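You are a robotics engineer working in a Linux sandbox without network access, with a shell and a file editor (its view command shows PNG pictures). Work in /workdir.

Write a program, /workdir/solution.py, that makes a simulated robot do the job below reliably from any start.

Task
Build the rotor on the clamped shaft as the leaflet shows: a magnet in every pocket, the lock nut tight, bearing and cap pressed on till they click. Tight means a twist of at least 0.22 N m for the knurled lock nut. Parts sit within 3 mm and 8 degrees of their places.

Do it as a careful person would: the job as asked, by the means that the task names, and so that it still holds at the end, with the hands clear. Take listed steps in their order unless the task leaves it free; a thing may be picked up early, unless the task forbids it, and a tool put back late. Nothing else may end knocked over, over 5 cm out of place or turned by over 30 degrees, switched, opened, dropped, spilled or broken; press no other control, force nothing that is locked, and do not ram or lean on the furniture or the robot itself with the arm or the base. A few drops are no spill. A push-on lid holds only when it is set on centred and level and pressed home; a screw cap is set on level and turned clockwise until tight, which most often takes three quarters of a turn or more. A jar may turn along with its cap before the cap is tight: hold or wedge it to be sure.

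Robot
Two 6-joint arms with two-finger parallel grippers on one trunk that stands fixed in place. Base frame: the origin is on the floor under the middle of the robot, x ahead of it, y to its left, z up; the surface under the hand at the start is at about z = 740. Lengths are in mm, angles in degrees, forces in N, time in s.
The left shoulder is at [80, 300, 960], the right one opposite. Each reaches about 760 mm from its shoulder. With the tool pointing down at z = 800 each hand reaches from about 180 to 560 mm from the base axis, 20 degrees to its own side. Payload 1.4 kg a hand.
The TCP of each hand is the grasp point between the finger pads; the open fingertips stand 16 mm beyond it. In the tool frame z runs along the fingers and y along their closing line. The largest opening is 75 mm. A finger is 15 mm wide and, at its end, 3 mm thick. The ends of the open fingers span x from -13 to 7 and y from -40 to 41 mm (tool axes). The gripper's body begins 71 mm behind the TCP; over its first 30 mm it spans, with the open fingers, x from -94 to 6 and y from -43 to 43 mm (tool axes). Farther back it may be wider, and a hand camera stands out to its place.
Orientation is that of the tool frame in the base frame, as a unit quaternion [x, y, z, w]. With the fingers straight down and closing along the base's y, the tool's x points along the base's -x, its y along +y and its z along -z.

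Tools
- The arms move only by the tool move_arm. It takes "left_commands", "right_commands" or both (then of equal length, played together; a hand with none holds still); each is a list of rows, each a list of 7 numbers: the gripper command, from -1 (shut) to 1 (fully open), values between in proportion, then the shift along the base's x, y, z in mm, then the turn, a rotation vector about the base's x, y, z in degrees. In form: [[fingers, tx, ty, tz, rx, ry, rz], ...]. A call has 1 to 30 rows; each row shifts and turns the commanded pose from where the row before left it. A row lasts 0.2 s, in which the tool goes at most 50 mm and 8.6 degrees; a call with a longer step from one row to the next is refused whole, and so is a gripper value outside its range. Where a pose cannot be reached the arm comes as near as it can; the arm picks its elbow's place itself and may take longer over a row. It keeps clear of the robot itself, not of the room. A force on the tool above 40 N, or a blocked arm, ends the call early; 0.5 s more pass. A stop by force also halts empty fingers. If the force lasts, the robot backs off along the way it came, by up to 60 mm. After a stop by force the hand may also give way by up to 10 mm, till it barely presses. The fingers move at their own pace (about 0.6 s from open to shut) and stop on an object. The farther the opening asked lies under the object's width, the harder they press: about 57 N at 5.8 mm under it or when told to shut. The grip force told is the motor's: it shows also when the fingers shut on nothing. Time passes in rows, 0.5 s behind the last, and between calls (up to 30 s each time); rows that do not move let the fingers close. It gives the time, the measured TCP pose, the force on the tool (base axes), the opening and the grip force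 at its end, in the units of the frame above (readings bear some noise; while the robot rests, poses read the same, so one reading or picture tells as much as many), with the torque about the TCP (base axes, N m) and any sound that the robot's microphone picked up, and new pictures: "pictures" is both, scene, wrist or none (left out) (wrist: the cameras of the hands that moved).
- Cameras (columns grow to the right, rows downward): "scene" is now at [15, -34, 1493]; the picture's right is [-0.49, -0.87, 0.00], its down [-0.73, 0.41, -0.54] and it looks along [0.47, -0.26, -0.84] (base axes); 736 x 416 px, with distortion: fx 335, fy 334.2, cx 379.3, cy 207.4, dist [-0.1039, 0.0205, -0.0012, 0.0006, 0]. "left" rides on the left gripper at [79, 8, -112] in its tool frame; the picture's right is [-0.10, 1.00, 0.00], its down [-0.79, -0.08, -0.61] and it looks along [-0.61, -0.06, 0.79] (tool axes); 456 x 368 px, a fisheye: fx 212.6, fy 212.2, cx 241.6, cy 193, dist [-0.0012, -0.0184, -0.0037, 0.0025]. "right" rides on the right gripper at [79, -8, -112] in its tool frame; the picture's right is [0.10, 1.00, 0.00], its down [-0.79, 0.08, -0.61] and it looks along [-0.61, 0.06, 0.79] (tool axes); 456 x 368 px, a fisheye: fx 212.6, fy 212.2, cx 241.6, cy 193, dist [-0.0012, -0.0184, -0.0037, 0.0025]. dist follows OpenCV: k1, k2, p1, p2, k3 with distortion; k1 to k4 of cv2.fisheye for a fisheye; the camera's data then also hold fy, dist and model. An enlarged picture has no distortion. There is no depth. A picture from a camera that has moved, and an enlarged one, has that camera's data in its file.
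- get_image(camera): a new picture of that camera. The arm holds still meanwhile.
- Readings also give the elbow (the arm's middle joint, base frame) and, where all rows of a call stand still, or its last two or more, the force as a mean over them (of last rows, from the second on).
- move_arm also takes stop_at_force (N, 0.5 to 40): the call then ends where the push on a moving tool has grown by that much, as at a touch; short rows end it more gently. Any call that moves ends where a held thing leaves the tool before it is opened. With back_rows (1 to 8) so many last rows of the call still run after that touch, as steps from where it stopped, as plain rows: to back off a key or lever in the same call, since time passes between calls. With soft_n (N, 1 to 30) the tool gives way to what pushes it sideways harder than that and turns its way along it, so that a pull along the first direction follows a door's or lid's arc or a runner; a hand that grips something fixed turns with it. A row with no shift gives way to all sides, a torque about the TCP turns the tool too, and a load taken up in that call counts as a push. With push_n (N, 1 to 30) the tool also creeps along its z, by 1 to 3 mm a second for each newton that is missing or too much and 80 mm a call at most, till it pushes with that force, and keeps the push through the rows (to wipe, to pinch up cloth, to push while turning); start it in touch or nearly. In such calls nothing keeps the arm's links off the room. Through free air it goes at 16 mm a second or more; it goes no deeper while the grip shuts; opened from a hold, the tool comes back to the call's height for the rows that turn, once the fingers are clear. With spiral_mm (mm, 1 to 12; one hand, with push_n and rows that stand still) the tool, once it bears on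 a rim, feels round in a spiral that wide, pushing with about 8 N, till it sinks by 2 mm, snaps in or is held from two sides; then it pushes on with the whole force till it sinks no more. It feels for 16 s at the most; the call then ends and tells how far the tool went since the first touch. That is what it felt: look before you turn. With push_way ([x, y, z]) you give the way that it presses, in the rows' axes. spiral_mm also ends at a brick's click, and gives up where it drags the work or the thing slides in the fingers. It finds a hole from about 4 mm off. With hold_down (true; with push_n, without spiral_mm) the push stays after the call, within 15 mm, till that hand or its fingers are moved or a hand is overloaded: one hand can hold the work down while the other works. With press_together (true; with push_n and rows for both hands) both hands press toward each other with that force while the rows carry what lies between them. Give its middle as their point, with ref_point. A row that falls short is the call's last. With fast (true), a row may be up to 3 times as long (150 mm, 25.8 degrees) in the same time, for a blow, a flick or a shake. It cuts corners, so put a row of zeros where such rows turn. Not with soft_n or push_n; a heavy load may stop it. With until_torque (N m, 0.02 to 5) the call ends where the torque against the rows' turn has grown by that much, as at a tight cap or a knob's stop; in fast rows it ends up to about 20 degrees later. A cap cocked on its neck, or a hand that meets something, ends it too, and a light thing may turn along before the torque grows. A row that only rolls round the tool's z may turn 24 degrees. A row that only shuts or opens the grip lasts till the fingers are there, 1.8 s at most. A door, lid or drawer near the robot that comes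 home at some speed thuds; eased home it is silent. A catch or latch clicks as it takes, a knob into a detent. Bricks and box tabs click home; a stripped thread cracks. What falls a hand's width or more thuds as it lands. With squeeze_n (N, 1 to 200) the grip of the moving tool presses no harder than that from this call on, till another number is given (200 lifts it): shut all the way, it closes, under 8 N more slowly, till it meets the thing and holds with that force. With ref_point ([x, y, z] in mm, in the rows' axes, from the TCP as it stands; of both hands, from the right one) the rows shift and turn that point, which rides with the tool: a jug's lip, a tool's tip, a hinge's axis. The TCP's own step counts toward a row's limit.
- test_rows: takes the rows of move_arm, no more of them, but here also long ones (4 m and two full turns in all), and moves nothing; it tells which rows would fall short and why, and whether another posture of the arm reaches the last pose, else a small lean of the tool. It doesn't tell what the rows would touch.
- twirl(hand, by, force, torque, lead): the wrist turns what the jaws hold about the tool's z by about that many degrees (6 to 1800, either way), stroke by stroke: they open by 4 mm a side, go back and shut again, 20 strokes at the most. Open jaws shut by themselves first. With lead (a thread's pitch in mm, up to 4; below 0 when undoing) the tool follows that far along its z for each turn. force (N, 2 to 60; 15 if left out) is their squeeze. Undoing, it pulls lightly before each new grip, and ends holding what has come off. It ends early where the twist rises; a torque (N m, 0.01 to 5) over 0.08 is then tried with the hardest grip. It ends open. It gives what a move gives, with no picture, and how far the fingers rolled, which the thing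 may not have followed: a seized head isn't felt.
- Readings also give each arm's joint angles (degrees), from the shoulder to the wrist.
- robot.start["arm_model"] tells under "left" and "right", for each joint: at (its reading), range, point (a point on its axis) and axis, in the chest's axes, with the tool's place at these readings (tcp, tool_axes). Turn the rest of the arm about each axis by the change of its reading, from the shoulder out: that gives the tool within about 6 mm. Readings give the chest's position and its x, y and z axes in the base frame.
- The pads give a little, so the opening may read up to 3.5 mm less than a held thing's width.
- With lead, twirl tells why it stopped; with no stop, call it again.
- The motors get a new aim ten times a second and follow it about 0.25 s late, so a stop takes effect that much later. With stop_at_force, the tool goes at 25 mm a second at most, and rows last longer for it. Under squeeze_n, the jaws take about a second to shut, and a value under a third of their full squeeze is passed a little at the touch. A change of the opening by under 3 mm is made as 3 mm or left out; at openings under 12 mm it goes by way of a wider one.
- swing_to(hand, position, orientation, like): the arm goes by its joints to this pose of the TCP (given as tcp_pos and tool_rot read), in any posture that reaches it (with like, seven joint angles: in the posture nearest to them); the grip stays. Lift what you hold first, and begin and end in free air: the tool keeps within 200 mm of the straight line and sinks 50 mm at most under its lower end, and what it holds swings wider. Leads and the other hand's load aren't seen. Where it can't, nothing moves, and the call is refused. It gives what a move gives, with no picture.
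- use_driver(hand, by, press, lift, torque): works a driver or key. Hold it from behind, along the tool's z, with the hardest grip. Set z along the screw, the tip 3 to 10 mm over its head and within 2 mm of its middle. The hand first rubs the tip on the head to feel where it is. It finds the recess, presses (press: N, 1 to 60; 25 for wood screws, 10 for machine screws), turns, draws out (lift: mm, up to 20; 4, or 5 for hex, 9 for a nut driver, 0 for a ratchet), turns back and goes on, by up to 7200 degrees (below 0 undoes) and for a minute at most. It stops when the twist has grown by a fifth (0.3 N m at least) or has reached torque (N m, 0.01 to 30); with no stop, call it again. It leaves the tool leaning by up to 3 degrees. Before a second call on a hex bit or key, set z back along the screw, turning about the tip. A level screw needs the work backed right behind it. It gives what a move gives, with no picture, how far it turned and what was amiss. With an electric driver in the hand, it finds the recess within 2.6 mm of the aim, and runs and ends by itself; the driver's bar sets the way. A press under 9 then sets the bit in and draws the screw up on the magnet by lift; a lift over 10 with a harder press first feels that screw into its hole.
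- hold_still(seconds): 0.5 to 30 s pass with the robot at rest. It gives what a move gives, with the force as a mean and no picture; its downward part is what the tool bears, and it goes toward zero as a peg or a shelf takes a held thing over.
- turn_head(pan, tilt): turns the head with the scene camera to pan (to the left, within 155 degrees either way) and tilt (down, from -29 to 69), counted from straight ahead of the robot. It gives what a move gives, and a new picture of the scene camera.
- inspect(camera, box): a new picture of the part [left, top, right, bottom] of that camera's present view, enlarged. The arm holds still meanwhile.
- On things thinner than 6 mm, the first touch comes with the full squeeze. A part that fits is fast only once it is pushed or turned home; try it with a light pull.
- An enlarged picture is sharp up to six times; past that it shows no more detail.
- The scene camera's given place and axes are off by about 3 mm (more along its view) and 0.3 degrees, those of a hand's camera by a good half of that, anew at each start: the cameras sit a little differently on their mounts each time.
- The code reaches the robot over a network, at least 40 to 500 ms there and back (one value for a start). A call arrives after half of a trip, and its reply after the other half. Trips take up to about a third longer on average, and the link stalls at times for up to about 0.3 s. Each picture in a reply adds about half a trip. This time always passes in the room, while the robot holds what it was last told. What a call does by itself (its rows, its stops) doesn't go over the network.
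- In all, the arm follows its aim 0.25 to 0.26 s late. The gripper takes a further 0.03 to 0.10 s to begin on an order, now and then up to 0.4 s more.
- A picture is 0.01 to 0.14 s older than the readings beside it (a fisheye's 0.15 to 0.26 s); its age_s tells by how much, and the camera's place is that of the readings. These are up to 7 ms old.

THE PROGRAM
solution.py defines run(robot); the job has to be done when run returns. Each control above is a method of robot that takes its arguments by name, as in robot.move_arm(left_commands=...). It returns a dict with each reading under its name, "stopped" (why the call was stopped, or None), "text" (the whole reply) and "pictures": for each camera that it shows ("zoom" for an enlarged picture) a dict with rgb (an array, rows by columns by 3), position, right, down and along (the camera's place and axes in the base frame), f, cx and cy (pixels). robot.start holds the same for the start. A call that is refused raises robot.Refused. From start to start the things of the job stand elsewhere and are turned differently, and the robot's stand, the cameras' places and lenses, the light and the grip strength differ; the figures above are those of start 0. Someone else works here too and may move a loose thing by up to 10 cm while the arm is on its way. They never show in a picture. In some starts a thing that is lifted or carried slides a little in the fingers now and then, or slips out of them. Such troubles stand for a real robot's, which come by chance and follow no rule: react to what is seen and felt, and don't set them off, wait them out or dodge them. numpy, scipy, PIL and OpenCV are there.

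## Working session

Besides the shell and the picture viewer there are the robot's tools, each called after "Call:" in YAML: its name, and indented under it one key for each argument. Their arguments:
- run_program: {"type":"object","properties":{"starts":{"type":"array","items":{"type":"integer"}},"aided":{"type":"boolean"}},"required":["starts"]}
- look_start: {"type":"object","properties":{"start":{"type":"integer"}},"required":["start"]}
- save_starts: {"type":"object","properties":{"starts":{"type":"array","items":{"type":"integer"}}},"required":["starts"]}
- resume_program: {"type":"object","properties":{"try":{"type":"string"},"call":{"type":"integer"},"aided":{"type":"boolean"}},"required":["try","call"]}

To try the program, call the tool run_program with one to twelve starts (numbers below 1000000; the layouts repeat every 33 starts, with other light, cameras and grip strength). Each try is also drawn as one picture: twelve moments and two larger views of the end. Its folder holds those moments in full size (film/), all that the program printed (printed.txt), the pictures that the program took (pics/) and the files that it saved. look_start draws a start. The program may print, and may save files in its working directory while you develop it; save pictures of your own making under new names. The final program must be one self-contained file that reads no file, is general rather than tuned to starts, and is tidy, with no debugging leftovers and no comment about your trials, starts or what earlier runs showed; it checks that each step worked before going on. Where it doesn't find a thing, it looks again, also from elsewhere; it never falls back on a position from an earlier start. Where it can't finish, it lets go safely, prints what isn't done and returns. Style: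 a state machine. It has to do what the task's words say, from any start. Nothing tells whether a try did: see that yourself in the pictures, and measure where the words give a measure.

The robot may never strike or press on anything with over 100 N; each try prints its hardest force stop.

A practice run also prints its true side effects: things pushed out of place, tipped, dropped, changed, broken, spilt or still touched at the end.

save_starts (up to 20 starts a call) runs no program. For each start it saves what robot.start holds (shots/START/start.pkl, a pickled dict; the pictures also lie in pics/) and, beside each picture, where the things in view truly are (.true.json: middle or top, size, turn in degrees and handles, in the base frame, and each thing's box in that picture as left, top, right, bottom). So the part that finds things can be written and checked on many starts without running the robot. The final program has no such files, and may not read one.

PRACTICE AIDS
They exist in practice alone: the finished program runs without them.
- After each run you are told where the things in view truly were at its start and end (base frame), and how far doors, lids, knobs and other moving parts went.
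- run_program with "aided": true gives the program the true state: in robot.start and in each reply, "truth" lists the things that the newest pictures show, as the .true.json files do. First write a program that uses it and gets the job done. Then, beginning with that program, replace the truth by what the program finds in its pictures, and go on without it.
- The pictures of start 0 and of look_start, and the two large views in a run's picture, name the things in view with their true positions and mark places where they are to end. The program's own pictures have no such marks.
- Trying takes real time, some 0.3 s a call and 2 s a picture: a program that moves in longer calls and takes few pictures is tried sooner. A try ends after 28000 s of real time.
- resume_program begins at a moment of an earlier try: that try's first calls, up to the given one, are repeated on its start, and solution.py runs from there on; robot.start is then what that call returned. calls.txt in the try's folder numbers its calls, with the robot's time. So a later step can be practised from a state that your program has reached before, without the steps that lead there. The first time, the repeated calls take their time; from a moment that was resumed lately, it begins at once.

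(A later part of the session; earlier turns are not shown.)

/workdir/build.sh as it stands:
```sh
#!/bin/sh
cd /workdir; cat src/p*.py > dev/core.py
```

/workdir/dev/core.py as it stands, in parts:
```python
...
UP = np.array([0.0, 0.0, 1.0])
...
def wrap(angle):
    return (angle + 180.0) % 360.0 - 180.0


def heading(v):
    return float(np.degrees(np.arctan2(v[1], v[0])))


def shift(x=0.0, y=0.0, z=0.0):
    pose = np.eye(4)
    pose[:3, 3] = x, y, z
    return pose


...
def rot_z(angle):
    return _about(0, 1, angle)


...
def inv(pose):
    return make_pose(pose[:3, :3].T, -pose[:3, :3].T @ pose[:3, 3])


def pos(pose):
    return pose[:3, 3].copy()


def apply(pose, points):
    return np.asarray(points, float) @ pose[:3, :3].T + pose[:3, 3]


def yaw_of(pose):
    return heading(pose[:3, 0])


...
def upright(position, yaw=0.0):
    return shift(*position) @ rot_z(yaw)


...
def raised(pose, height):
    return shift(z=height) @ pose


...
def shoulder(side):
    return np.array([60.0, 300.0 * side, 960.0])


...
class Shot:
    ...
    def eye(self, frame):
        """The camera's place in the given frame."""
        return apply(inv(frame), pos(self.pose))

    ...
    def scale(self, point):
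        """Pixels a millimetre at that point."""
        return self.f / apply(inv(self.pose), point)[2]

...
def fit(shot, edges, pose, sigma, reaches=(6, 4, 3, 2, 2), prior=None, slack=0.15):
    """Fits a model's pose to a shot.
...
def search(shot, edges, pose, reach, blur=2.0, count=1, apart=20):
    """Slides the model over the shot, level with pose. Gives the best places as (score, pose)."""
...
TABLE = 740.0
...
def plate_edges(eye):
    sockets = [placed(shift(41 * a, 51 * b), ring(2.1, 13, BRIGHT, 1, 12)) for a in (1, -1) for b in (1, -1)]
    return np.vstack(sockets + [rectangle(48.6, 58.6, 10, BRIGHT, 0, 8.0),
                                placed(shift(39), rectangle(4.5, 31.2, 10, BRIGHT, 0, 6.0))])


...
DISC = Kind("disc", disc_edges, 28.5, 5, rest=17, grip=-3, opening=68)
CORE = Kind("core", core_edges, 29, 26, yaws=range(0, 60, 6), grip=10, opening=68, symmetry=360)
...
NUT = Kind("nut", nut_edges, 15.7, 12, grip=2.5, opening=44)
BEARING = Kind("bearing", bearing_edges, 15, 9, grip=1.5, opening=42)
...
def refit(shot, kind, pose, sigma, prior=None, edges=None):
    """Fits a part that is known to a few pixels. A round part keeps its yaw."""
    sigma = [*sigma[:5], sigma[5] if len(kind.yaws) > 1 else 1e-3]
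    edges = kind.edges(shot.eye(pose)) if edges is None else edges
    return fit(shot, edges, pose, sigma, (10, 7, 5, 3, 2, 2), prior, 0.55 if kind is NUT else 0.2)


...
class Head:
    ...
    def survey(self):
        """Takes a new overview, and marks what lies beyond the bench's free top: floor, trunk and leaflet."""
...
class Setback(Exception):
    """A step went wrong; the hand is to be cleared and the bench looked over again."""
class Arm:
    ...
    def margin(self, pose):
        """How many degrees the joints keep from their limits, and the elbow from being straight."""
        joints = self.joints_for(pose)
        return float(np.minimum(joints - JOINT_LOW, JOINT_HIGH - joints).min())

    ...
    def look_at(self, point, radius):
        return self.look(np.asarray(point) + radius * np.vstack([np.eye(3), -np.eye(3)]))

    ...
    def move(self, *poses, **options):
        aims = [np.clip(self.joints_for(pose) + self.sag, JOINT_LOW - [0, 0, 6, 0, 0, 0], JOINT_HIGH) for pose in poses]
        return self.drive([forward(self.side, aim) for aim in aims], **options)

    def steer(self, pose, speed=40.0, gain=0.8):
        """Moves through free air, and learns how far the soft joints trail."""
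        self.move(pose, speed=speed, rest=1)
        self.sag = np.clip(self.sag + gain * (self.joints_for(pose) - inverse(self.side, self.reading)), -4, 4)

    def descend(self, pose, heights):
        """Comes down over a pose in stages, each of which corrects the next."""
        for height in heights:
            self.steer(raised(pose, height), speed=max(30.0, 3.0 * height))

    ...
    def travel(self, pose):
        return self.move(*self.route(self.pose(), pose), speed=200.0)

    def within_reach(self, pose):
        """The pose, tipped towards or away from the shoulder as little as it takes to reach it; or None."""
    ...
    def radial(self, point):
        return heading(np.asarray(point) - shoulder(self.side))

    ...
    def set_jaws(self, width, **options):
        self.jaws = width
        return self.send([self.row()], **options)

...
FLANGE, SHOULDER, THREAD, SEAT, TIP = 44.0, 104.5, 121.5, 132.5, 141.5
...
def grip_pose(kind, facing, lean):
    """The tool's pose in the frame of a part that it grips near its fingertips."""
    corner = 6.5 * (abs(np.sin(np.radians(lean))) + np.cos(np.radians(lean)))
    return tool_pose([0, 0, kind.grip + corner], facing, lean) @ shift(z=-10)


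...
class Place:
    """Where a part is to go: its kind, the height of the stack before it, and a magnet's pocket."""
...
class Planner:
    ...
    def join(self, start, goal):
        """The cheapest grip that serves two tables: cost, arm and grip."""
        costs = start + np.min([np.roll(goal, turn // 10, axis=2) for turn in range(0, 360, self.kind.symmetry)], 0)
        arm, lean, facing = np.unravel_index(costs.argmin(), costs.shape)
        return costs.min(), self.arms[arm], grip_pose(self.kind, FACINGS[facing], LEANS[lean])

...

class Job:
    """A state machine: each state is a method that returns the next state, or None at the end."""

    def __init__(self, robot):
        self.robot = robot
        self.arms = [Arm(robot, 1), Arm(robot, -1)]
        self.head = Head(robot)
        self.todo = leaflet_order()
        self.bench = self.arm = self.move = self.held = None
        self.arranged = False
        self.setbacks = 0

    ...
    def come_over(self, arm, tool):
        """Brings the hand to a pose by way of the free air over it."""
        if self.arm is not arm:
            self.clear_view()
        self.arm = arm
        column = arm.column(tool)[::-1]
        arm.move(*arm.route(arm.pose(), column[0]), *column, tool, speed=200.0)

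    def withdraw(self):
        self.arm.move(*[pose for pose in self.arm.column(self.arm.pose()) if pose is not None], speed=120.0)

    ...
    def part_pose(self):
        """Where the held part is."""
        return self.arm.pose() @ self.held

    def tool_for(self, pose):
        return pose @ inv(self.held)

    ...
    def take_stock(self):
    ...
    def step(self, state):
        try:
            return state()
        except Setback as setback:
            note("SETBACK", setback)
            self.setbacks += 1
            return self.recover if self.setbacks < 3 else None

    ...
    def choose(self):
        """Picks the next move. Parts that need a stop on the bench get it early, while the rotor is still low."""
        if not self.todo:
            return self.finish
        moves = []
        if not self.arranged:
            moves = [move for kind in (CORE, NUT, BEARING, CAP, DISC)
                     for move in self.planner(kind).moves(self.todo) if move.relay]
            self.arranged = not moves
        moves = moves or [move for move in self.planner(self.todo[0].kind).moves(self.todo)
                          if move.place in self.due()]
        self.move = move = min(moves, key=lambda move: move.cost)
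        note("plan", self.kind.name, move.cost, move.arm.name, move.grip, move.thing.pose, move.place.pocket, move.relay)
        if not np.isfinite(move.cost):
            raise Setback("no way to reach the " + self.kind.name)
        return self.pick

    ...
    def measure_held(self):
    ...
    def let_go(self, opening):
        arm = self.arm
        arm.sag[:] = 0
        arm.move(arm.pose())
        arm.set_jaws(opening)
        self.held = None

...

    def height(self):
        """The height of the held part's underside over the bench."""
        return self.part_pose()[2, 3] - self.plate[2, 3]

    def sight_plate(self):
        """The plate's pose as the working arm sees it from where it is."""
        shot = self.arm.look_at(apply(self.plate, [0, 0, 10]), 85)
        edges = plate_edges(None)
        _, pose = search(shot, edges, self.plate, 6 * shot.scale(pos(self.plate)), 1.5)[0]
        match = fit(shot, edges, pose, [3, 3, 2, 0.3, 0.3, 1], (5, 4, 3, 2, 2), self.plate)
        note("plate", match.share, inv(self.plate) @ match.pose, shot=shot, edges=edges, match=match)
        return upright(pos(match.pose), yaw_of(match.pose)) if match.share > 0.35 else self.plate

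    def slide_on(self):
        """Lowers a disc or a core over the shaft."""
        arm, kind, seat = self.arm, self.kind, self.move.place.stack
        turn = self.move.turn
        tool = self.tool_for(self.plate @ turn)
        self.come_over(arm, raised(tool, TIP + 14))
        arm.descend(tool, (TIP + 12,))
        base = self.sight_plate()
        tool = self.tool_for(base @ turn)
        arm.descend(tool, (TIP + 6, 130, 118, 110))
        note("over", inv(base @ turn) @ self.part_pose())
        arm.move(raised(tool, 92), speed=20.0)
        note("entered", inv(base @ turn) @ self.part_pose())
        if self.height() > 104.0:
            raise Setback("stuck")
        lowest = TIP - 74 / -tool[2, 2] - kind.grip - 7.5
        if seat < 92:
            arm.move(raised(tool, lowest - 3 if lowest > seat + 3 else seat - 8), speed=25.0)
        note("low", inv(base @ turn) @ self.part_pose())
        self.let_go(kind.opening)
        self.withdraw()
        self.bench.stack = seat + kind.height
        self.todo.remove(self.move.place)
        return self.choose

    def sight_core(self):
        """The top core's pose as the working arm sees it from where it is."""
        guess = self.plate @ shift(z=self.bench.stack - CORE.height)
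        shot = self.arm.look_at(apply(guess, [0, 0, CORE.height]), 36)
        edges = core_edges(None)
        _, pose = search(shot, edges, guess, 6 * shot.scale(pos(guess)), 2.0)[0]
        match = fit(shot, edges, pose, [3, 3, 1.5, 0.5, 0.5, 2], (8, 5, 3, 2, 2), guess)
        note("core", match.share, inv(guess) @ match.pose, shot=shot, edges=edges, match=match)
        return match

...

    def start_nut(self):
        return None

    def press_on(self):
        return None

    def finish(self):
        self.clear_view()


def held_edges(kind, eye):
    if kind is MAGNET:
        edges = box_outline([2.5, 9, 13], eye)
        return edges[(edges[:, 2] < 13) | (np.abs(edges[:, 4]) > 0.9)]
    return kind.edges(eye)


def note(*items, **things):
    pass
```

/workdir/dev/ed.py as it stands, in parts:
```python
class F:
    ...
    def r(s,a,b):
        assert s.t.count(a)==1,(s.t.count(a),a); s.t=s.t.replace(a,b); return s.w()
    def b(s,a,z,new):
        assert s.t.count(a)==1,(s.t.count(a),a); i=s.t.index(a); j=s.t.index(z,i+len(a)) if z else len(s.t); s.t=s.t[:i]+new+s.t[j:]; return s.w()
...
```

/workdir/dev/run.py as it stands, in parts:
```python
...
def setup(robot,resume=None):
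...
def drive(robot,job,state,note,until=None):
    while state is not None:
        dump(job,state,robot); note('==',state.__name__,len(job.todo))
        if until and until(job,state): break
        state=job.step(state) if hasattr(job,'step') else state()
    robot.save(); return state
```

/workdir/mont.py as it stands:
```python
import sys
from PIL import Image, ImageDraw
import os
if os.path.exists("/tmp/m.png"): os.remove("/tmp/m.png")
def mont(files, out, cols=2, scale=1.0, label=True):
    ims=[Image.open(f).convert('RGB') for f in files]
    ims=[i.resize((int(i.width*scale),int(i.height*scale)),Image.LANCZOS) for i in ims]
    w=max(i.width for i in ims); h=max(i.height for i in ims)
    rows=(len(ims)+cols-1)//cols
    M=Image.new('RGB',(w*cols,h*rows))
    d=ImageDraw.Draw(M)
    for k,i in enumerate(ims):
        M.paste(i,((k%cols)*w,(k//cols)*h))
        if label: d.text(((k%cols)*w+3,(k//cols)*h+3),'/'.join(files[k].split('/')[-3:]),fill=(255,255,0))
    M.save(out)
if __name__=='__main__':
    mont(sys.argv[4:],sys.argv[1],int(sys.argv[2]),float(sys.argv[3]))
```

```bash
cd /workdir
cat runs/033_start14/solution.py | cut -c1-260; echo ------; sed -n 1,14p runs/034_start14/solution.py | cut -c1-260; grep -c . runs/033_start14/notes.txt; tail -32 runs/033_start14/notes.txt | cut -c1-170
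```

```text
import sys; sys.path.insert(0,'/workdir/dev')
from run import *
def run(robot):
    robot,job,state,note=setup(robot,'031_start14/347')
    a=job.arm; base=raised(job.base,-1.5); r=a.radial(pos(base)); C=upright(pos(base))
    def truth():
        t=robot.get_image(camera='right').get('truth',[]); return [(x['centre'],x['yaw'],x.get('tilt')) for x in t if 'nut' in x['name']]
    try:
        G=grip_pose(NUT,0,25); h=108.5
        def T(o,z): return C@shift(z=z)@rot_z(r+o)@G
        a.set_jaws(42); a.steer(T(55,h)); a.steer(T(55,h)); a.set_jaws(0)
        for k in range(10):
            out=[]
            for o0,o1 in ((55,0),(0,-55)):
                rep=a.move(*[T(o,h-2) for o in np.linspace(o0,o1,9)[1:]],speed=60,until_torque=.35)
                P=inv(C)@a.pose()@inv(G); out.append('z%.1f o%.0f T%.2f %s'%(P[2,3],wrap(yaw_of(P)-r),rep['right_wrist_torque'][2],{k:str(v)[:250] for k,v in extra(rep).items() if k in('stopped','sound')} or ''))
                if rep['stopped']: break
            note(k,*out,truth())
            if rep['stopped']: print(rep['text'][:600]); break
            a.move(T(-55,h)); a.set_jaws(42); off=55
            a.move(*[T(o,h) for o in np.linspace(-55,55,15)[1:]],speed=80); a.steer(T(55,h)); a.steer(T(55,h)); a.set_jaws(0)
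        dump(job,job.start_nut,robot); print(robot.n())
    except Exception: print(traceback.format_exc()[-300:])
------
import sys; sys.path.insert(0,'/workdir/dev')
from run import *
def ex(rep): return {k:str(v)[:200] for k,v in extra(rep).items() if not k.startswith('stopped in')} or ''
def run(robot):
    robot,job,state,note=setup(robot,'033_start14/408')
    a=job.arm; base=raised(job.base,-1.5); r=a.radial(pos(base)); C=upright(pos(base))
    try:
        P0=a.pose(); a.sag[:]=0; o=[]
        for k in range(0,40,2):
            rep=a.move(C@rot_z(-k)@inv(C)@P0,speed=30,rest=2); t=rep['right_wrist_torque'][2]
            o.append('%d:%.1f:%.2f%s'%(k,yaw_of(P0)-yaw_of(a.pose()),t,ex(rep)))
            if abs(t)>1.0: break
        note(*o); job.let_go(44); a.lift(30); job.withdraw(); job.todo.pop(0); job.bench.stack=106.
        for kind,top in ((BEARING,SEAT),(CAP,TIP)):
7
354 0 z107.0 o1 T0.10  z106.6 o-56 T0.10  []
363 1 z108.6 o1 T0.07  z108.5 o-55 T0.07  []
372 2 z108.5 o1 T0.02  z108.3 o-55 T0.02  []
381 3 z108.2 o1 T0.04  z107.6 o-55 T0.07  []
390 4 z108.1 o1 T0.09  z107.4 o-55 T0.02  []
399 5 z109.2 o1 T0.01  z108.3 o-55 T0.02  []
408 6 z108.4 o1 T0.02  z108.3 o-30 T0.00 {'stopped': 'stopped in row 10 (right hand): the torque grew by the amount asked; the commanded pose is now the measured one'} []
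```

```bash
cd /workdir; sed -n 3,40p runs/030_start14/solution.py | cut -c1-230; tail -12 runs/030_start14/notes.txt | cut -c1-170; echo; sed -n 8,20p runs/031_start14/solution.py | cut -c1-230; head -3 runs/034_start14/notes.txt | cut -c1-500; grep -n "until_torque" runs/033_start14/log.txt | tail -3 | cut -c1-200
```

```text
def run(robot):
    robot,job,state,note=setup(robot,'028_start14/170')
    job.todo.pop(0); job.bench.stack=106.
    def disc(a):
        base=job.sight_plate(); G=base@shift(z=101); s=a.look_at(pos(G),40); E=outline(28.5,.4,4.6,s.eye(G),YELLOW,-1,20)
        m=refit(s,DISC,search(s,E,G,6*s.scale(pos(G)))[0][1],[3,3,3,3,3,1],G,E); note('disc',m.share,inv(G)@m.pose,shot=s,edges=E,match=m); return m
    try:
        a=job.arms[1]; a.set_jaws(70); r=a.radial(pos(job.plate))
        for off in (50,-40):
            T=upright(pos(job.plate)+95*UP)@grip_pose(DISC,r+off,15)
            job.come_over(a,raised(T,40)); disc(a); a.descend(T,(20,8,0)); a.set_jaws(0); note('sq',a.width); a.set_jaws(70); a.lift(40); disc(a); job.withdraw()
        drive(robot,job,job.choose,note,lambda j,s:s.__name__=='start_nut')
        a=job.arm; turn=job.move.turn
        tool=job.tool_for(job.plate@turn); job.come_over(a,raised(tool,TIP+14)); a.descend(tool,(TIP+12,))
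        job.measure_held(); m=disc(a)
        base=upright(pos(m.pose)-101*UP,yaw_of(job.plate)); tool=job.tool_for(base@turn)
        a.descend(tool,(TIP+5,138,135)); note('over',inv(base)@job.part_pose())
        for h in (125,115,105):
            a.move(raised(tool,h),speed=15); note('h',h,inv(base)@job.part_pose(),a.force,extra(a.reply))
        hsnap(job.head,'head0',pos(base)+120*UP,50); job.base=base
        dump(job,job.start_nut,robot); print(robot.n())
    except Exception: print(traceback.format_exc()[-300:])
205 grip 30.70 [-0.6 -0.1 -0.8 y-0.1 t-0.0,-0.0]
207 == carry 3
208 held 0.98 [-1.7 0.9 -0.5 y-0.0 t-0.2,-0.4]
208 carry 0.00 None 70
208 == start_nut 3
211 held 0.96 [-0.1 -0.3 0.2 y-0.0 t0.4,0.1]
212 plate 0.79 [-0.8 -0.6 0.3 y-0.0 t0.0,-0.0]
213 disc 0.90 [1.2 -0.6 1.7 y0.0 t0.5,-0.2]
216 over [1.0 -0.2 132.7 y70.0 t-0.2,-0.3]
217 h 125 [0.7 0.2 124.7 y70.0 t-0.1,-0.0] [0.7 1.2 0. ] {}
218 h 115 [0.8 0.1 117.4 y70.0 t0.1,0.0] [-0.7 -0.5  0.7] {}
219 h 105 [0.2 1.7 111.8 y69.8 t0.2,-0.0] [2.7 3.3 4.1] {}

    try:
        off=wrap(yaw_of(a.pose())+180-r); G=inv(C@shift(z=job.height())@rot_z(r+off))@a.pose(); G[:2,3]=inv(job.held@rot_z(0))[:2,3]*0+grip_pose(NUT,0,25)[:2,3]
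        G=grip_pose(NUT,0,25); h=job.height(); print('off',off,'h',h,truth())
        def T(o,z): return C@shift(z=z)@rot_z(r+o)@G
        for k in range(14):
            out=[]
            for o0,o1 in ((off,(off-55)/2),((off-55)/2,-55)):
                rep=a.move(*[T(o,h-5) for o in np.linspace(o0,o1,9)[1:]],speed=60,until_torque=.35)
                P=inv(C)@a.pose()@inv(G); out.append('z%.1f o%.0f T%.2f %s'%(P[2,3],wrap(yaw_of(P)-r),rep['right_wrist_torque'][2],{k:str(v)[:150] for k,v in extra(rep).items() if k in('stopped','sound')} or ''))
                if rep['stopped']: break
            h=P[2,3]; note(k,*out,truth())
            if rep['stopped']: break
            a.move(T(-55,h)); a.set_jaws(42); off=55
428 0:0.0:-0.05 2:0.1:0.16 4:1.8:0.26 6:3.5:0.28 8:-354.8:0.29 10:-353.0:0.34 12:-351.0:0.34 14:-349.4:0.39 16:-347.4:0.42 18:-345.5:0.40 20:-343.8:0.51 22:-341.9:0.49 24:-340.2:0.63 26:-339.0:0.59 28:-337.1:0.67 30:-335.3:0.90 32:-333.1:0.67 34:-332.0:0.74 36:-330.2:0.77 38:-328.1:0.87
432 == choose 2
432 plan bearing 0.82 right [-1.3 -2.2 19.1 y-120.0 t7.4,12.8] [392.0 -121.8 740.1 y0.0 t-0.3,0.1] None False
46:398 t757 move_ r n16 g-1.00 [-1.5, 4.0, -0.8, 0.8, 1.6, -55.1] {'until_torque': 0.35} p[450.6, -20.0, 874.5] F[-2.8, -2.8, 0.5] T[0.21, -0.17, 0.02] w30.7 
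53:406 t770 move_ r n16 g-1.00 [-4.8, 0.9, -1.7, 1.2, 1.0, -55.0] {'until_torque': 0.35} p[450.9, -23.1, 875.5] F[-0.3, -0.4, 2.1] T[-0.11, 0.1, 0.02] w30.1 
54:407 t775 move_ r n16 g-1.00 [-1.1, 4.1, -0.4, 1.3, 1.2, -55.0] {'until_torque': 0.35} p[450.3, -21.5, 875.1] F[0.2, 0.4, 1.3] T[0.11, 0.03, 0.0] w30.1 {'stopped': 'stopped in row 10 (right hand): t
```

```bash
cd /workdir; ls runs/02[4-9]*/sh/*plate.jpg runs/03[0-5]*/sh/*plate.jpg | tr '\n' ' '; python3 mont.py /tmp/m.png 5 0.8 $(ls runs/024*/sh/*plate.jpg | head -3) $(ls runs/028*/sh/*plate.jpg | tail -1) runs/035*/sh/*plate.jpg
```

```text
runs/024_start14/sh/0094_plate.jpg runs/024_start14/sh/0120_plate.jpg runs/028_start14/sh/0144_plate.jpg runs/030_start14/sh/0174_plate.jpg runs/030_start14/sh/0182_plate.jpg runs/030_start14/sh/0186_plate.jpg runs/030_start14/sh/0194_plate.jpg runs/030_start14/sh/0212_plate.jpg runs/035_start14/sh/0448_plate.jpg 
```

View /tmp/m.png

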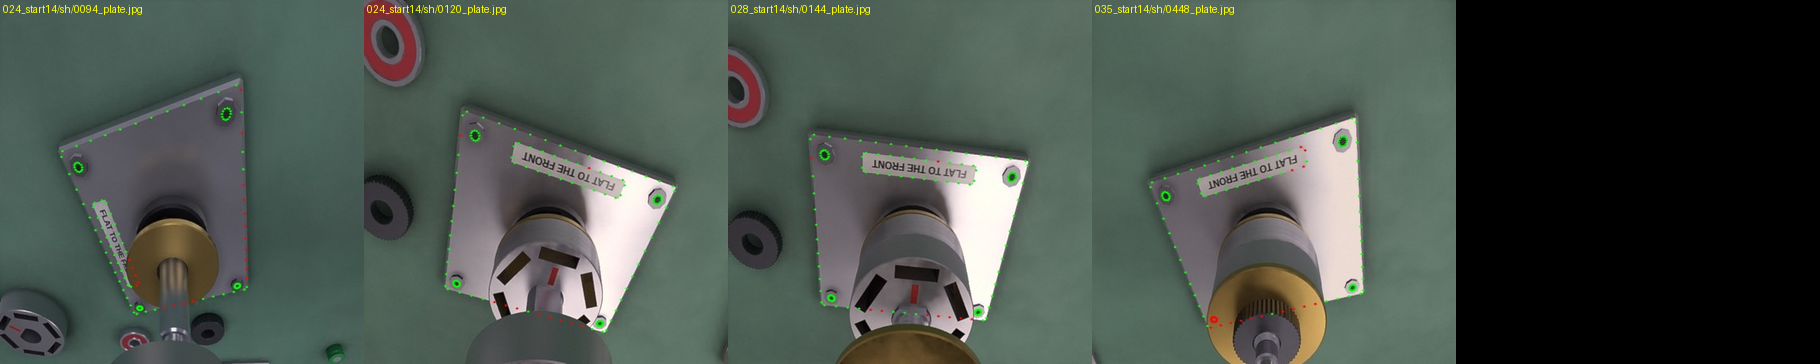

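```bash
cd /workdir/dev; cat ed.py; python3 - <<'E'
from ed import F
f=F('p7')
f.b('    def height(self):','    def sight_core(self):','''    def height(self):
        """The height of the held part's underside over the bench."""
        return self.part_pose()[2, 3] - self.base[2, 3]

    def tool_at(self, height, aside=(0.0, 0.0), turn=0.0):
        """The tool's pose that has the held part on the shaft's axis at this height."""
        return self.tool_for(shift(*aside, height) @ self.base @ rot_z(turn) @ self.move.turn)

    def sight_plate(self):
        """Sets base, the plate's pose as the working arm sees it from where it is."""
        shot = self.arm.look_at(apply(self.plate, [0, 0, 10]), 85)
        edges = plate_edges(None)
        _, pose = search(shot, edges, self.plate, 6 * shot.scale(pos(self.plate)), 1.5)[0]
        match = fit(shot, edges, pose, [3, 3, 2, 0.3, 0.3, 1], (5, 4, 3, 2, 2), self.plate)
        note("plate", match.share, inv(self.plate) @ match.pose, shot=shot, edges=edges, match=match)
        self.base = upright(pos(match.pose), yaw_of(match.pose)) if match.share > 0.35 else self.plate

    def sight_seated(self, place, sigma, reach=4.0):
        """Fits the part that should be in this place. Gives the match and the place's pose."""
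        kind, seat = place.kind, raised(self.base, place.stack)
        shot = self.arm.look_at(apply(seat, [0, 0, kind.height]), kind.radius + 8)
        edges = kind.edges(shot.eye(seat))
        _, pose = search(shot, edges, seat, reach * shot.scale(pos(seat)), 2.0)[0]
        match = refit(shot, kind, pose, sigma, seat, edges)
        note("seated", kind.name, match.share, inv(seat) @ match.pose, shot=shot, edges=edges, match=match)
        return match, seat

    def line_up(self):
        """Hovers the held part over the shaft, and finds the axis at the rotor's top."""
        self.base = self.plate
        self.come_over(self.arm, self.tool_at(TIP + 14))
        self.arm.steer(self.tool_at(TIP + 12))
        self.measure_held()
        self.sight_plate()
        if self.top is not None:
            match, seat = self.sight_seated(self.top, [2, 2, 0.05, 0.05, 0.05, 1])
            if match.share > 0.3:
                self.base = shift(*(pos(match.pose) - pos(seat))[:2]) @ self.base

    def work_past(self, step):
        """Lowers the held part past a step of the shaft. Where it rests on the step, it is rubbed to and fro."""
        arm = self.arm
        arm.move(self.tool_at(step - 5), speed=15.0)
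        way = heading(pos(self.base) - pos(self.part_pose()))
        note("touch", step, inv(self.base) @ self.part_pose(), arm.force)
        for stroke in range(8):
            along = rot_z(way + 205 * stroke)[:3, 0]
            for reach in (6, 9, 12, 15):
                if self.height() < step - 2.5:
                    return
                arm.move(self.tool_at(step - 4.5, reach * along[:2], reach * (-1) ** stroke / 2), speed=20.0)
                note("rub", stroke, reach, inv(self.base) @ self.part_pose(), arm.force)
                if (pos(self.part_pose()) - pos(self.base)) @ along > 2.5:
                    break
        raise Setback("the %s does not go onto the shaft" % self.kind.name)

    def slide_on(self):
        """Lowers a disc or a core over the shaft, as far as the hand can follow it."""
        arm, kind, seat = self.arm, self.kind, self.move.place.stack
        self.line_up()
        arm.descend(self.tool_at(0), (TIP + 6, 130, 118, 110))
        note("over", inv(self.base) @ self.part_pose())
        if seat > SHOULDER - 8:
            arm.move(self.tool_at(seat - 2), speed=15.0)
            self.let_go(kind.opening)
            return self.centre_disc
        self.work_past(SHOULDER)
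        lowest = TIP - 74 / -self.tool_at(0)[2, 2] - kind.grip - 7.5
        arm.move(self.tool_at(SHOULDER - 10), self.tool_at(lowest - 3 if lowest > seat + 3 else seat - 8), speed=25.0)
        note("low", inv(self.base) @ self.part_pose())
        self.let_go(kind.opening)
        return self.check_seat

    def sweep(self, arm, kind, height, leans):
        """The widest run of facings, falling, in which the arm can hold a part on the shaft: a function and the run."""
        best = None
        for lean in leans:
            def tool(facing, sink=0.0, lean=lean):
                return upright(pos(self.base) + (height - sink) * UP) @ grip_pose(kind, facing, lean)

            facings = arm.radial(pos(self.base)) + np.arange(90, -91, -5)
            free = "".join("-+"[min(arm.margin(raised(tool(facing), h)) for h in (0, 25)) > 3] for facing in facings)
            run = max(free.split("-"), key=len)
            spare = max(0, len(run) - 25) // 2
            run = facings[free.index(run) + spare:][:min(len(run), 25)]
            if best is None or len(run) > len(best[1]):
                best = tool, run
        if len(best[1]) < 5:
            raise Setback("the hand cannot turn about the shaft")
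        return best

    def centre_disc(self):
        """Closes the jaws round the top disc and the core under it, which draws the disc off the shaft's shoulder."""
        arm, facing = self.arm, yaw_of(self.arm.pose()) + 180
        self.rise(30)
        tool, facings = self.sweep(arm, DISC, self.move.place.stack - 6, (15, 25, 35, 45))
        tool = tool(max(facings[1:-1], key=lambda other: abs(np.sin(np.radians(other - facing)))))
        arm.set_jaws(72)
        arm.travel(raised(tool, 30))
        arm.descend(tool, (20, 8, 0))
        arm.set_jaws(0)
        note("squeeze", arm.width)
        self.let_go(72)
        return self.check_seat

    def rise(self, height):
        self.arm.move(self.arm.within_reach(raised(self.arm.pose(), height)), speed=50.0)

    def check_seat(self):
        """Looks whether the part has come to lie in its place."""
        place = self.move.place
        self.rise(max(30.0, 135 - self.arm.pose()[2, 3] + TABLE))
        self.sight_plate()
        match, seat = self.sight_seated(place, [0.5, 0.5, 4, 1, 1, 2], 7.0)
        self.withdraw()
        self.top, self.bench.stack = place, place.stack + min(place.kind.height, 26) * (place.kind in (DISC, CORE))
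        self.bench.stack = min(self.bench.stack, 106)
        self.todo.remove(place)
        return self.choose

''')
f.b('    def start_nut(self):','    def finish(self):','''    def start_nut(self):
        """Sets the nut on the start of the thread."""
        self.line_up()
        self.arm.descend(self.tool_at(0), (TIP + 6, 139, 135))
        self.work_past(SEAT)
        self.work_past(THREAD)
        self.arm.move(self.tool_at(THREAD - 13), speed=15.0)
        note("nut", inv(self.base) @ self.part_pose(), self.arm.force)
        self.let_go(NUT.opening)
        self.strokes = 0
        return self.run_down

    def grip_nut(self):
        """Grips the nut as far back as the hand can turn. Gives the stroke's poses and facings as sweep does."""
        arm = self.arm
        tool, facings = self.sweep(arm, NUT, self.move.place.stack + 2.5, (25, 15, 35, 5, 45))
        back = facings[facings > facings[0] - wrap(facings[0] - yaw_of(arm.pose()) - 180) % 360][::-1]
        arm.move(*[tool(facing, -2) for facing in back], tool(facings[0]), speed=100.0)
        arm.steer(tool(facings[0]))
        arm.steer(tool(facings[0]))
        arm.set_jaws(0)
        if abs(arm.width + 1 - 2 * NUT.radius) > 3:
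            raise Setback("the grip on the nut missed")
        return tool, facings

    def run_down(self):
        """Turns the nut clockwise by one stroke."""
        self.strokes += 1
        if self.strokes > 70:
            raise Setback("the nut does not come tight")
        tool, facings = self.grip_nut()
        reply = self.arm.move(*[tool(facing, 2) for facing in facings[1:]], speed=70.0, until_torque=0.35)
        note("stroke", self.strokes, len(facings), self.arm.pose()[2, 3], reply["stopped"] is not None)
        self.let_go(NUT.opening)
        return self.tighten if reply["stopped"] else self.run_down

    def tighten(self):
        """Turns on in small steps till the twist is well over what is asked, friction and all."""
        arm, twists = self.arm, [0.0]
        tool, facings = self.grip_nut()
        for facing in np.arange(facings[0], facings[-1], -3.0):
            twists.append(arm.move(tool(facing, 1), speed=30.0, rest=2)[arm.name + "_wrist_torque"][2])
            if np.mean(twists[-2:]) > TIGHT:
                break
        note("twists", np.array(twists))
        self.let_go(NUT.opening)
        return self.check_seat if np.mean(twists[-2:]) > TIGHT else self.run_down

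    def press_on(self):
        """Sets the bearing or the cap on its seat and presses harder and harder till it clicks."""
        arm, seat = self.arm, self.move.place.stack
        step = SEAT if self.kind is BEARING else TIP
        self.line_up()
        arm.descend(self.tool_at(0), (TIP + 8, step + 4, step + 2))
        self.work_past(step)
        clicked = False
        for depth in range(10, 121, 10):
            clicked = "heard" in arm.move(self.tool_at(seat - depth), speed=25.0, rest=1)
            note("press", depth, inv(self.base) @ self.part_pose(), arm.force, arm.reply.get("heard"))
            if clicked or arm.force[2] > 32:
                break
        arm.move(self.tool_at(seat - 2), speed=60.0)
        note("eased", inv(self.base) @ self.part_pose(), arm.force)
        if not clicked:
            raise Setback("the %s did not click" % self.kind.name)
        self.let_go(self.kind.opening)
        return self.check_seat

''')
f.r('''        self.bench = self.arm = self.move = self.held = None
''','''        self.bench = self.arm = self.move = self.held = self.base = self.top = None
        self.strokes = 0
''')
f.r('''        self.move = move = min(moves, key=lambda move: move.cost)
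''','''        if not moves:
            raise Setback("no %s is to be seen" % self.todo[0].kind.name)
        self.move = move = min(moves, key=lambda move: move.cost)
''')
f.r('''

class Job:''','''
TIGHT = 0.6


class Job:''')
f.r('''            return self.recover if self.setbacks < 3 else None''','''            return self.recover if self.setbacks < 1 else None''')
E
cd /workdir; ./build.sh; cat > solution.py <<'E'
import sys; sys.path.insert(0,'/workdir/dev')
from run import *
def run(robot):
    robot,job,state,note=setup(robot,'035_start14/444')
    job.base=None; job.top=Place(NUT,106.); job.strokes=0
    try: drive(robot,job,state,note)
    except Exception: print(traceback.format_exc()[-400:])
E
```

```text
class F:
    def __init__(s,p): s.p='/workdir/src/'+[f for f in __import__('os').listdir('/workdir/src') if f.startswith(p)][0]; s.t=open(s.p).read()
    def r(s,a,b):
        assert s.t.count(a)==1,(s.t.count(a),a); s.t=s.t.replace(a,b); return s.w()
    def b(s,a,z,new):
        assert s.t.count(a)==1,(s.t.count(a),a); i=s.t.index(a); j=s.t.index(z,i+len(a)) if z else len(s.t); s.t=s.t[:i]+new+s.t[j:]; return s.w()
    def w(s): open(s.p,'w').write(s.t); return s
```

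Call:
resume_program:
  try: "035_start14"
  call: 444

```text
start 14: the program ran to its end; ended at 906 s after 57 calls; force stops 0; side effects: none; picture: runs/040_start14/film.png
truly, at the start (base frame, mm): balance disc middle [474.0, -272.0, 759.0], turned -103.0 degrees; rotor core middle [535.0, -18.0, 753.0], turned 0.0 degrees; magnet block middle [333.0, 241.0, 759.0], turned -70.0 degrees; magnet block middle [349.0, 198.0, 759.0], turned -70.0 degrees; magnet block middle [365.0, 155.0, 759.0], turned -70.0 degrees; magnet block middle [380.0, 112.0, 759.0], turned -70.0 degrees; magnet block middle [385.0, 260.0, 759.0], turned -70.0 degrees; magnet block middle [401.0, 217.0, 759.0], turned -70.0 degrees; balance disc middle [452.0, -364.0, 759.0], turned -103.0 degrees; rotor core middle [313.0, -73.0, 753.0], turned -149.0 degrees; magnet block middle [416.0, 174.0, 759.0], turned -70.0 degrees; magnet block middle [432.0, 130.0, 759.0], turned -70.0 degrees; magnet block middle [437.0, 279.0, 759.0], turned -70.0 degrees; magnet block middle [452.0, 236.0, 759.0], turned -70.0 degrees; magnet block middle [468.0, 193.0, 759.0], turned -70.0 degrees; magnet block middle [484.0, 149.0, 759.0], turned -70.0 degrees
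truly, at the end (base frame, mm): balance disc middle [455.0, -30.0, 786.0], turned 167.0 degrees; rotor core middle [455.0, -30.0, 802.0], turned -90.0 degrees; magnet block middle [333.0, 241.0, 759.0], turned -70.0 degrees; magnet block middle [349.0, 198.0, 759.0], turned -70.0 degrees; magnet block middle [365.0, 155.0, 759.0], turned -70.0 degrees; magnet block middle [380.0, 112.0, 759.0], turned -70.0 degrees; magnet block middle [385.0, 260.0, 759.0], turned -70.0 degrees; magnet block middle [401.0, 217.0, 759.0], turned -70.0 degrees; balance disc middle [454.0, -30.0, 843.0], turned -77.0 degrees; rotor core middle [455.0, -30.0, 828.0], turned -90.0 degrees; magnet block middle [416.0, 174.0, 759.0], turned -70.0 degrees; magnet block middle [432.0, 130.0, 759.0], turned -70.0 degrees; magnet block middle [437.0, 279.0, 759.0], turned -70.0 degrees; magnet block middle [452.0, 236.0, 759.0], turned -70.0 degrees; magnet block middle [468.0, 193.0, 759.0], turned -70.0 degrees; magnet block middle [484.0, 149.0, 759.0], turned -70.0 degrees
```

```bash
cd /workdir/runs/040_start14; cut -c1-130 notes.txt; python3 ../../mont.py /tmp/m.png 5 0.7 sh/*seated.jpg
```

```text
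444 == press_on 2
447 held 0.88 [-0.2 -0.2 0.2 y-0.0 t0.2,0.2]
448 plate 0.80 [-0.6 -0.9 0.2 y0.1 t0.0,-0.0]
449 seated nut 0.88 [0.5 -0.2 0.0 y0.0 t-0.0,0.0]
453 touch 132.50 [-0.6 -0.3 133.1 y99.9 t0.3,0.2] [0.5 0.6 4. ]
454 rub 0 6 [0.0 -0.7 133.5 y102.4 t1.4,0.8] [2.2 1.  3.8]
455 rub 0 9 [2.0 0.4 129.4 y103.7 t1.3,0.5] [2.3 0.6 1. ]
456 press 10 [0.9 0.7 122.6 y100.6 t0.4,-0.0] [-2.5 -2.   3. ] None
457 press 20 [0.5 1.2 122.2 y100.3 t0.3,-0.1] [-1.7 -0.5  8.2] None
458 press 30 [1.1 0.9 121.6 y100.4 t0.8,0.3] [-1.3 -0.4 11.7] None
459 press 40 [0.9 0.7 120.5 y100.4 t0.9,0.5] [-2.6 -1.7 15.6] None
460 press 50 [0.5 0.7 120.1 y100.4 t1.0,0.5] [-3.5 -0.7 18.5] None
461 press 60 [0.8 0.8 118.4 y100.6 t1.3,0.5] [-3.2 -0.4 19.5] snap
462 eased [1.1 1.9 121.9 y100.5 t0.3,-0.1] [-2.7 -4.3 -2.9]
464 == check_seat 2
466 plate 0.80 [-0.7 -1.0 0.8 y0.0 t0.0,-0.0]
467 seated bearing 0.89 [0.7 -0.2 -0.2 y0.0 t0.7,-0.1]
468 == choose 1
468 plan cap 0.14 right [-2.6 0.0 21.6 y180.0 t14.8,0.0] [592.8 -196.0 739.9 y0.0 t-0.1,0.1] None False
468 == pick 1
471 see cap 0.98 [592.9 -195.8 738.0 y0.0 t-0.2,0.2]
474 see cap 0.91 [592.6 -196.4 737.6 y0.0 t0.0,0.2]
477 grip 14.70 [-0.2 0.4 -0.2 y-0.1 t-0.0,-0.2]
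479 == carry 1
480 held 0.91 [-0.7 -0.2 1.2 y0.0 t-0.5,0.2]
480 carry 0.00 None 160
480 == press_on 1
483 held 0.72 [-0.9 -0.1 1.1 y0.0 t-1.0,0.0]
484 plate 0.81 [-1.0 -0.5 0.4 y0.0 t0.0,-0.1]
485 seated bearing 0.79 [0.5 -0.2 0.0 y0.0 t0.0,-0.0]
489 touch 141.50 [-0.5 0.5 141.0 y159.9 t0.3,0.0] [2.1 2.  0.1]
490 rub 0 6 [1.8 -0.9 137.0 y162.2 t-0.0,-0.1] [1.6 1.5 0.6]
491 press 10 [0.0 1.0 133.5 y160.7 t0.4,0.1] [2.4 0.7 4.3] None
492 press 20 [-0.1 0.9 132.4 y160.6 t0.8,0.5] [1.9 0.6 8.5] None
493 press 30 [0.4 0.5 131.0 y160.6 t1.1,0.5] [-0.1 -0.3 10.4] snap
494 eased [0.7 1.3 132.6 y160.4 t0.3,-0.0] [-2.  -2.6 -3.2]
496 == check_seat 1
498 plate 0.79 [-1.0 -0.9 -0.1 y0.1 t0.0,-0.0]
499 seated cap 0.93 [0.5 -0.1 0.5 y0.0 t0.9,-0.3]
500 == choose 0
500 == finish 0
```

```bash
cd /workdir/dev; python3 - <<'E'
from ed import F
f=F('p7')
f.r('''            return self.recover if self.setbacks < 1 else None''','''            return self.recover if self.setbacks < 3 and (self.arm is None or self.arm.width < 2 or self.held is None) else None''')
f.r('''        self.head.survey()
        self.take_stock()
        return self.choose
''','''        self.head.survey()
        note("overview", shot=self.head.view)
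        self.take_stock()
        return self.choose
''')
f.r('''        self.sight_core()
        self.withdraw()''','''        self.sight_core()
        self.withdraw()''')
f.r('''        shot = self.arm.look_at(apply(guess, [0, 0, CORE.height]), 36)''','''        shot = self.arm.look_at(apply(guess, [0, 0, CORE.height]), 36)''')
E
cd /workdir; ./build.sh; cat > solution.py <<'E'
import sys; sys.path.insert(0,'/workdir/dev')
from run import *
def run(robot):
    robot,job,state,note=setup(robot)
    try: drive(robot,job,state,note)
    except Exception: print(traceback.format_exc()[-300:])
    print('left',len(job.todo),'setbacks',job.setbacks)
E
```

```text
(no output)
```

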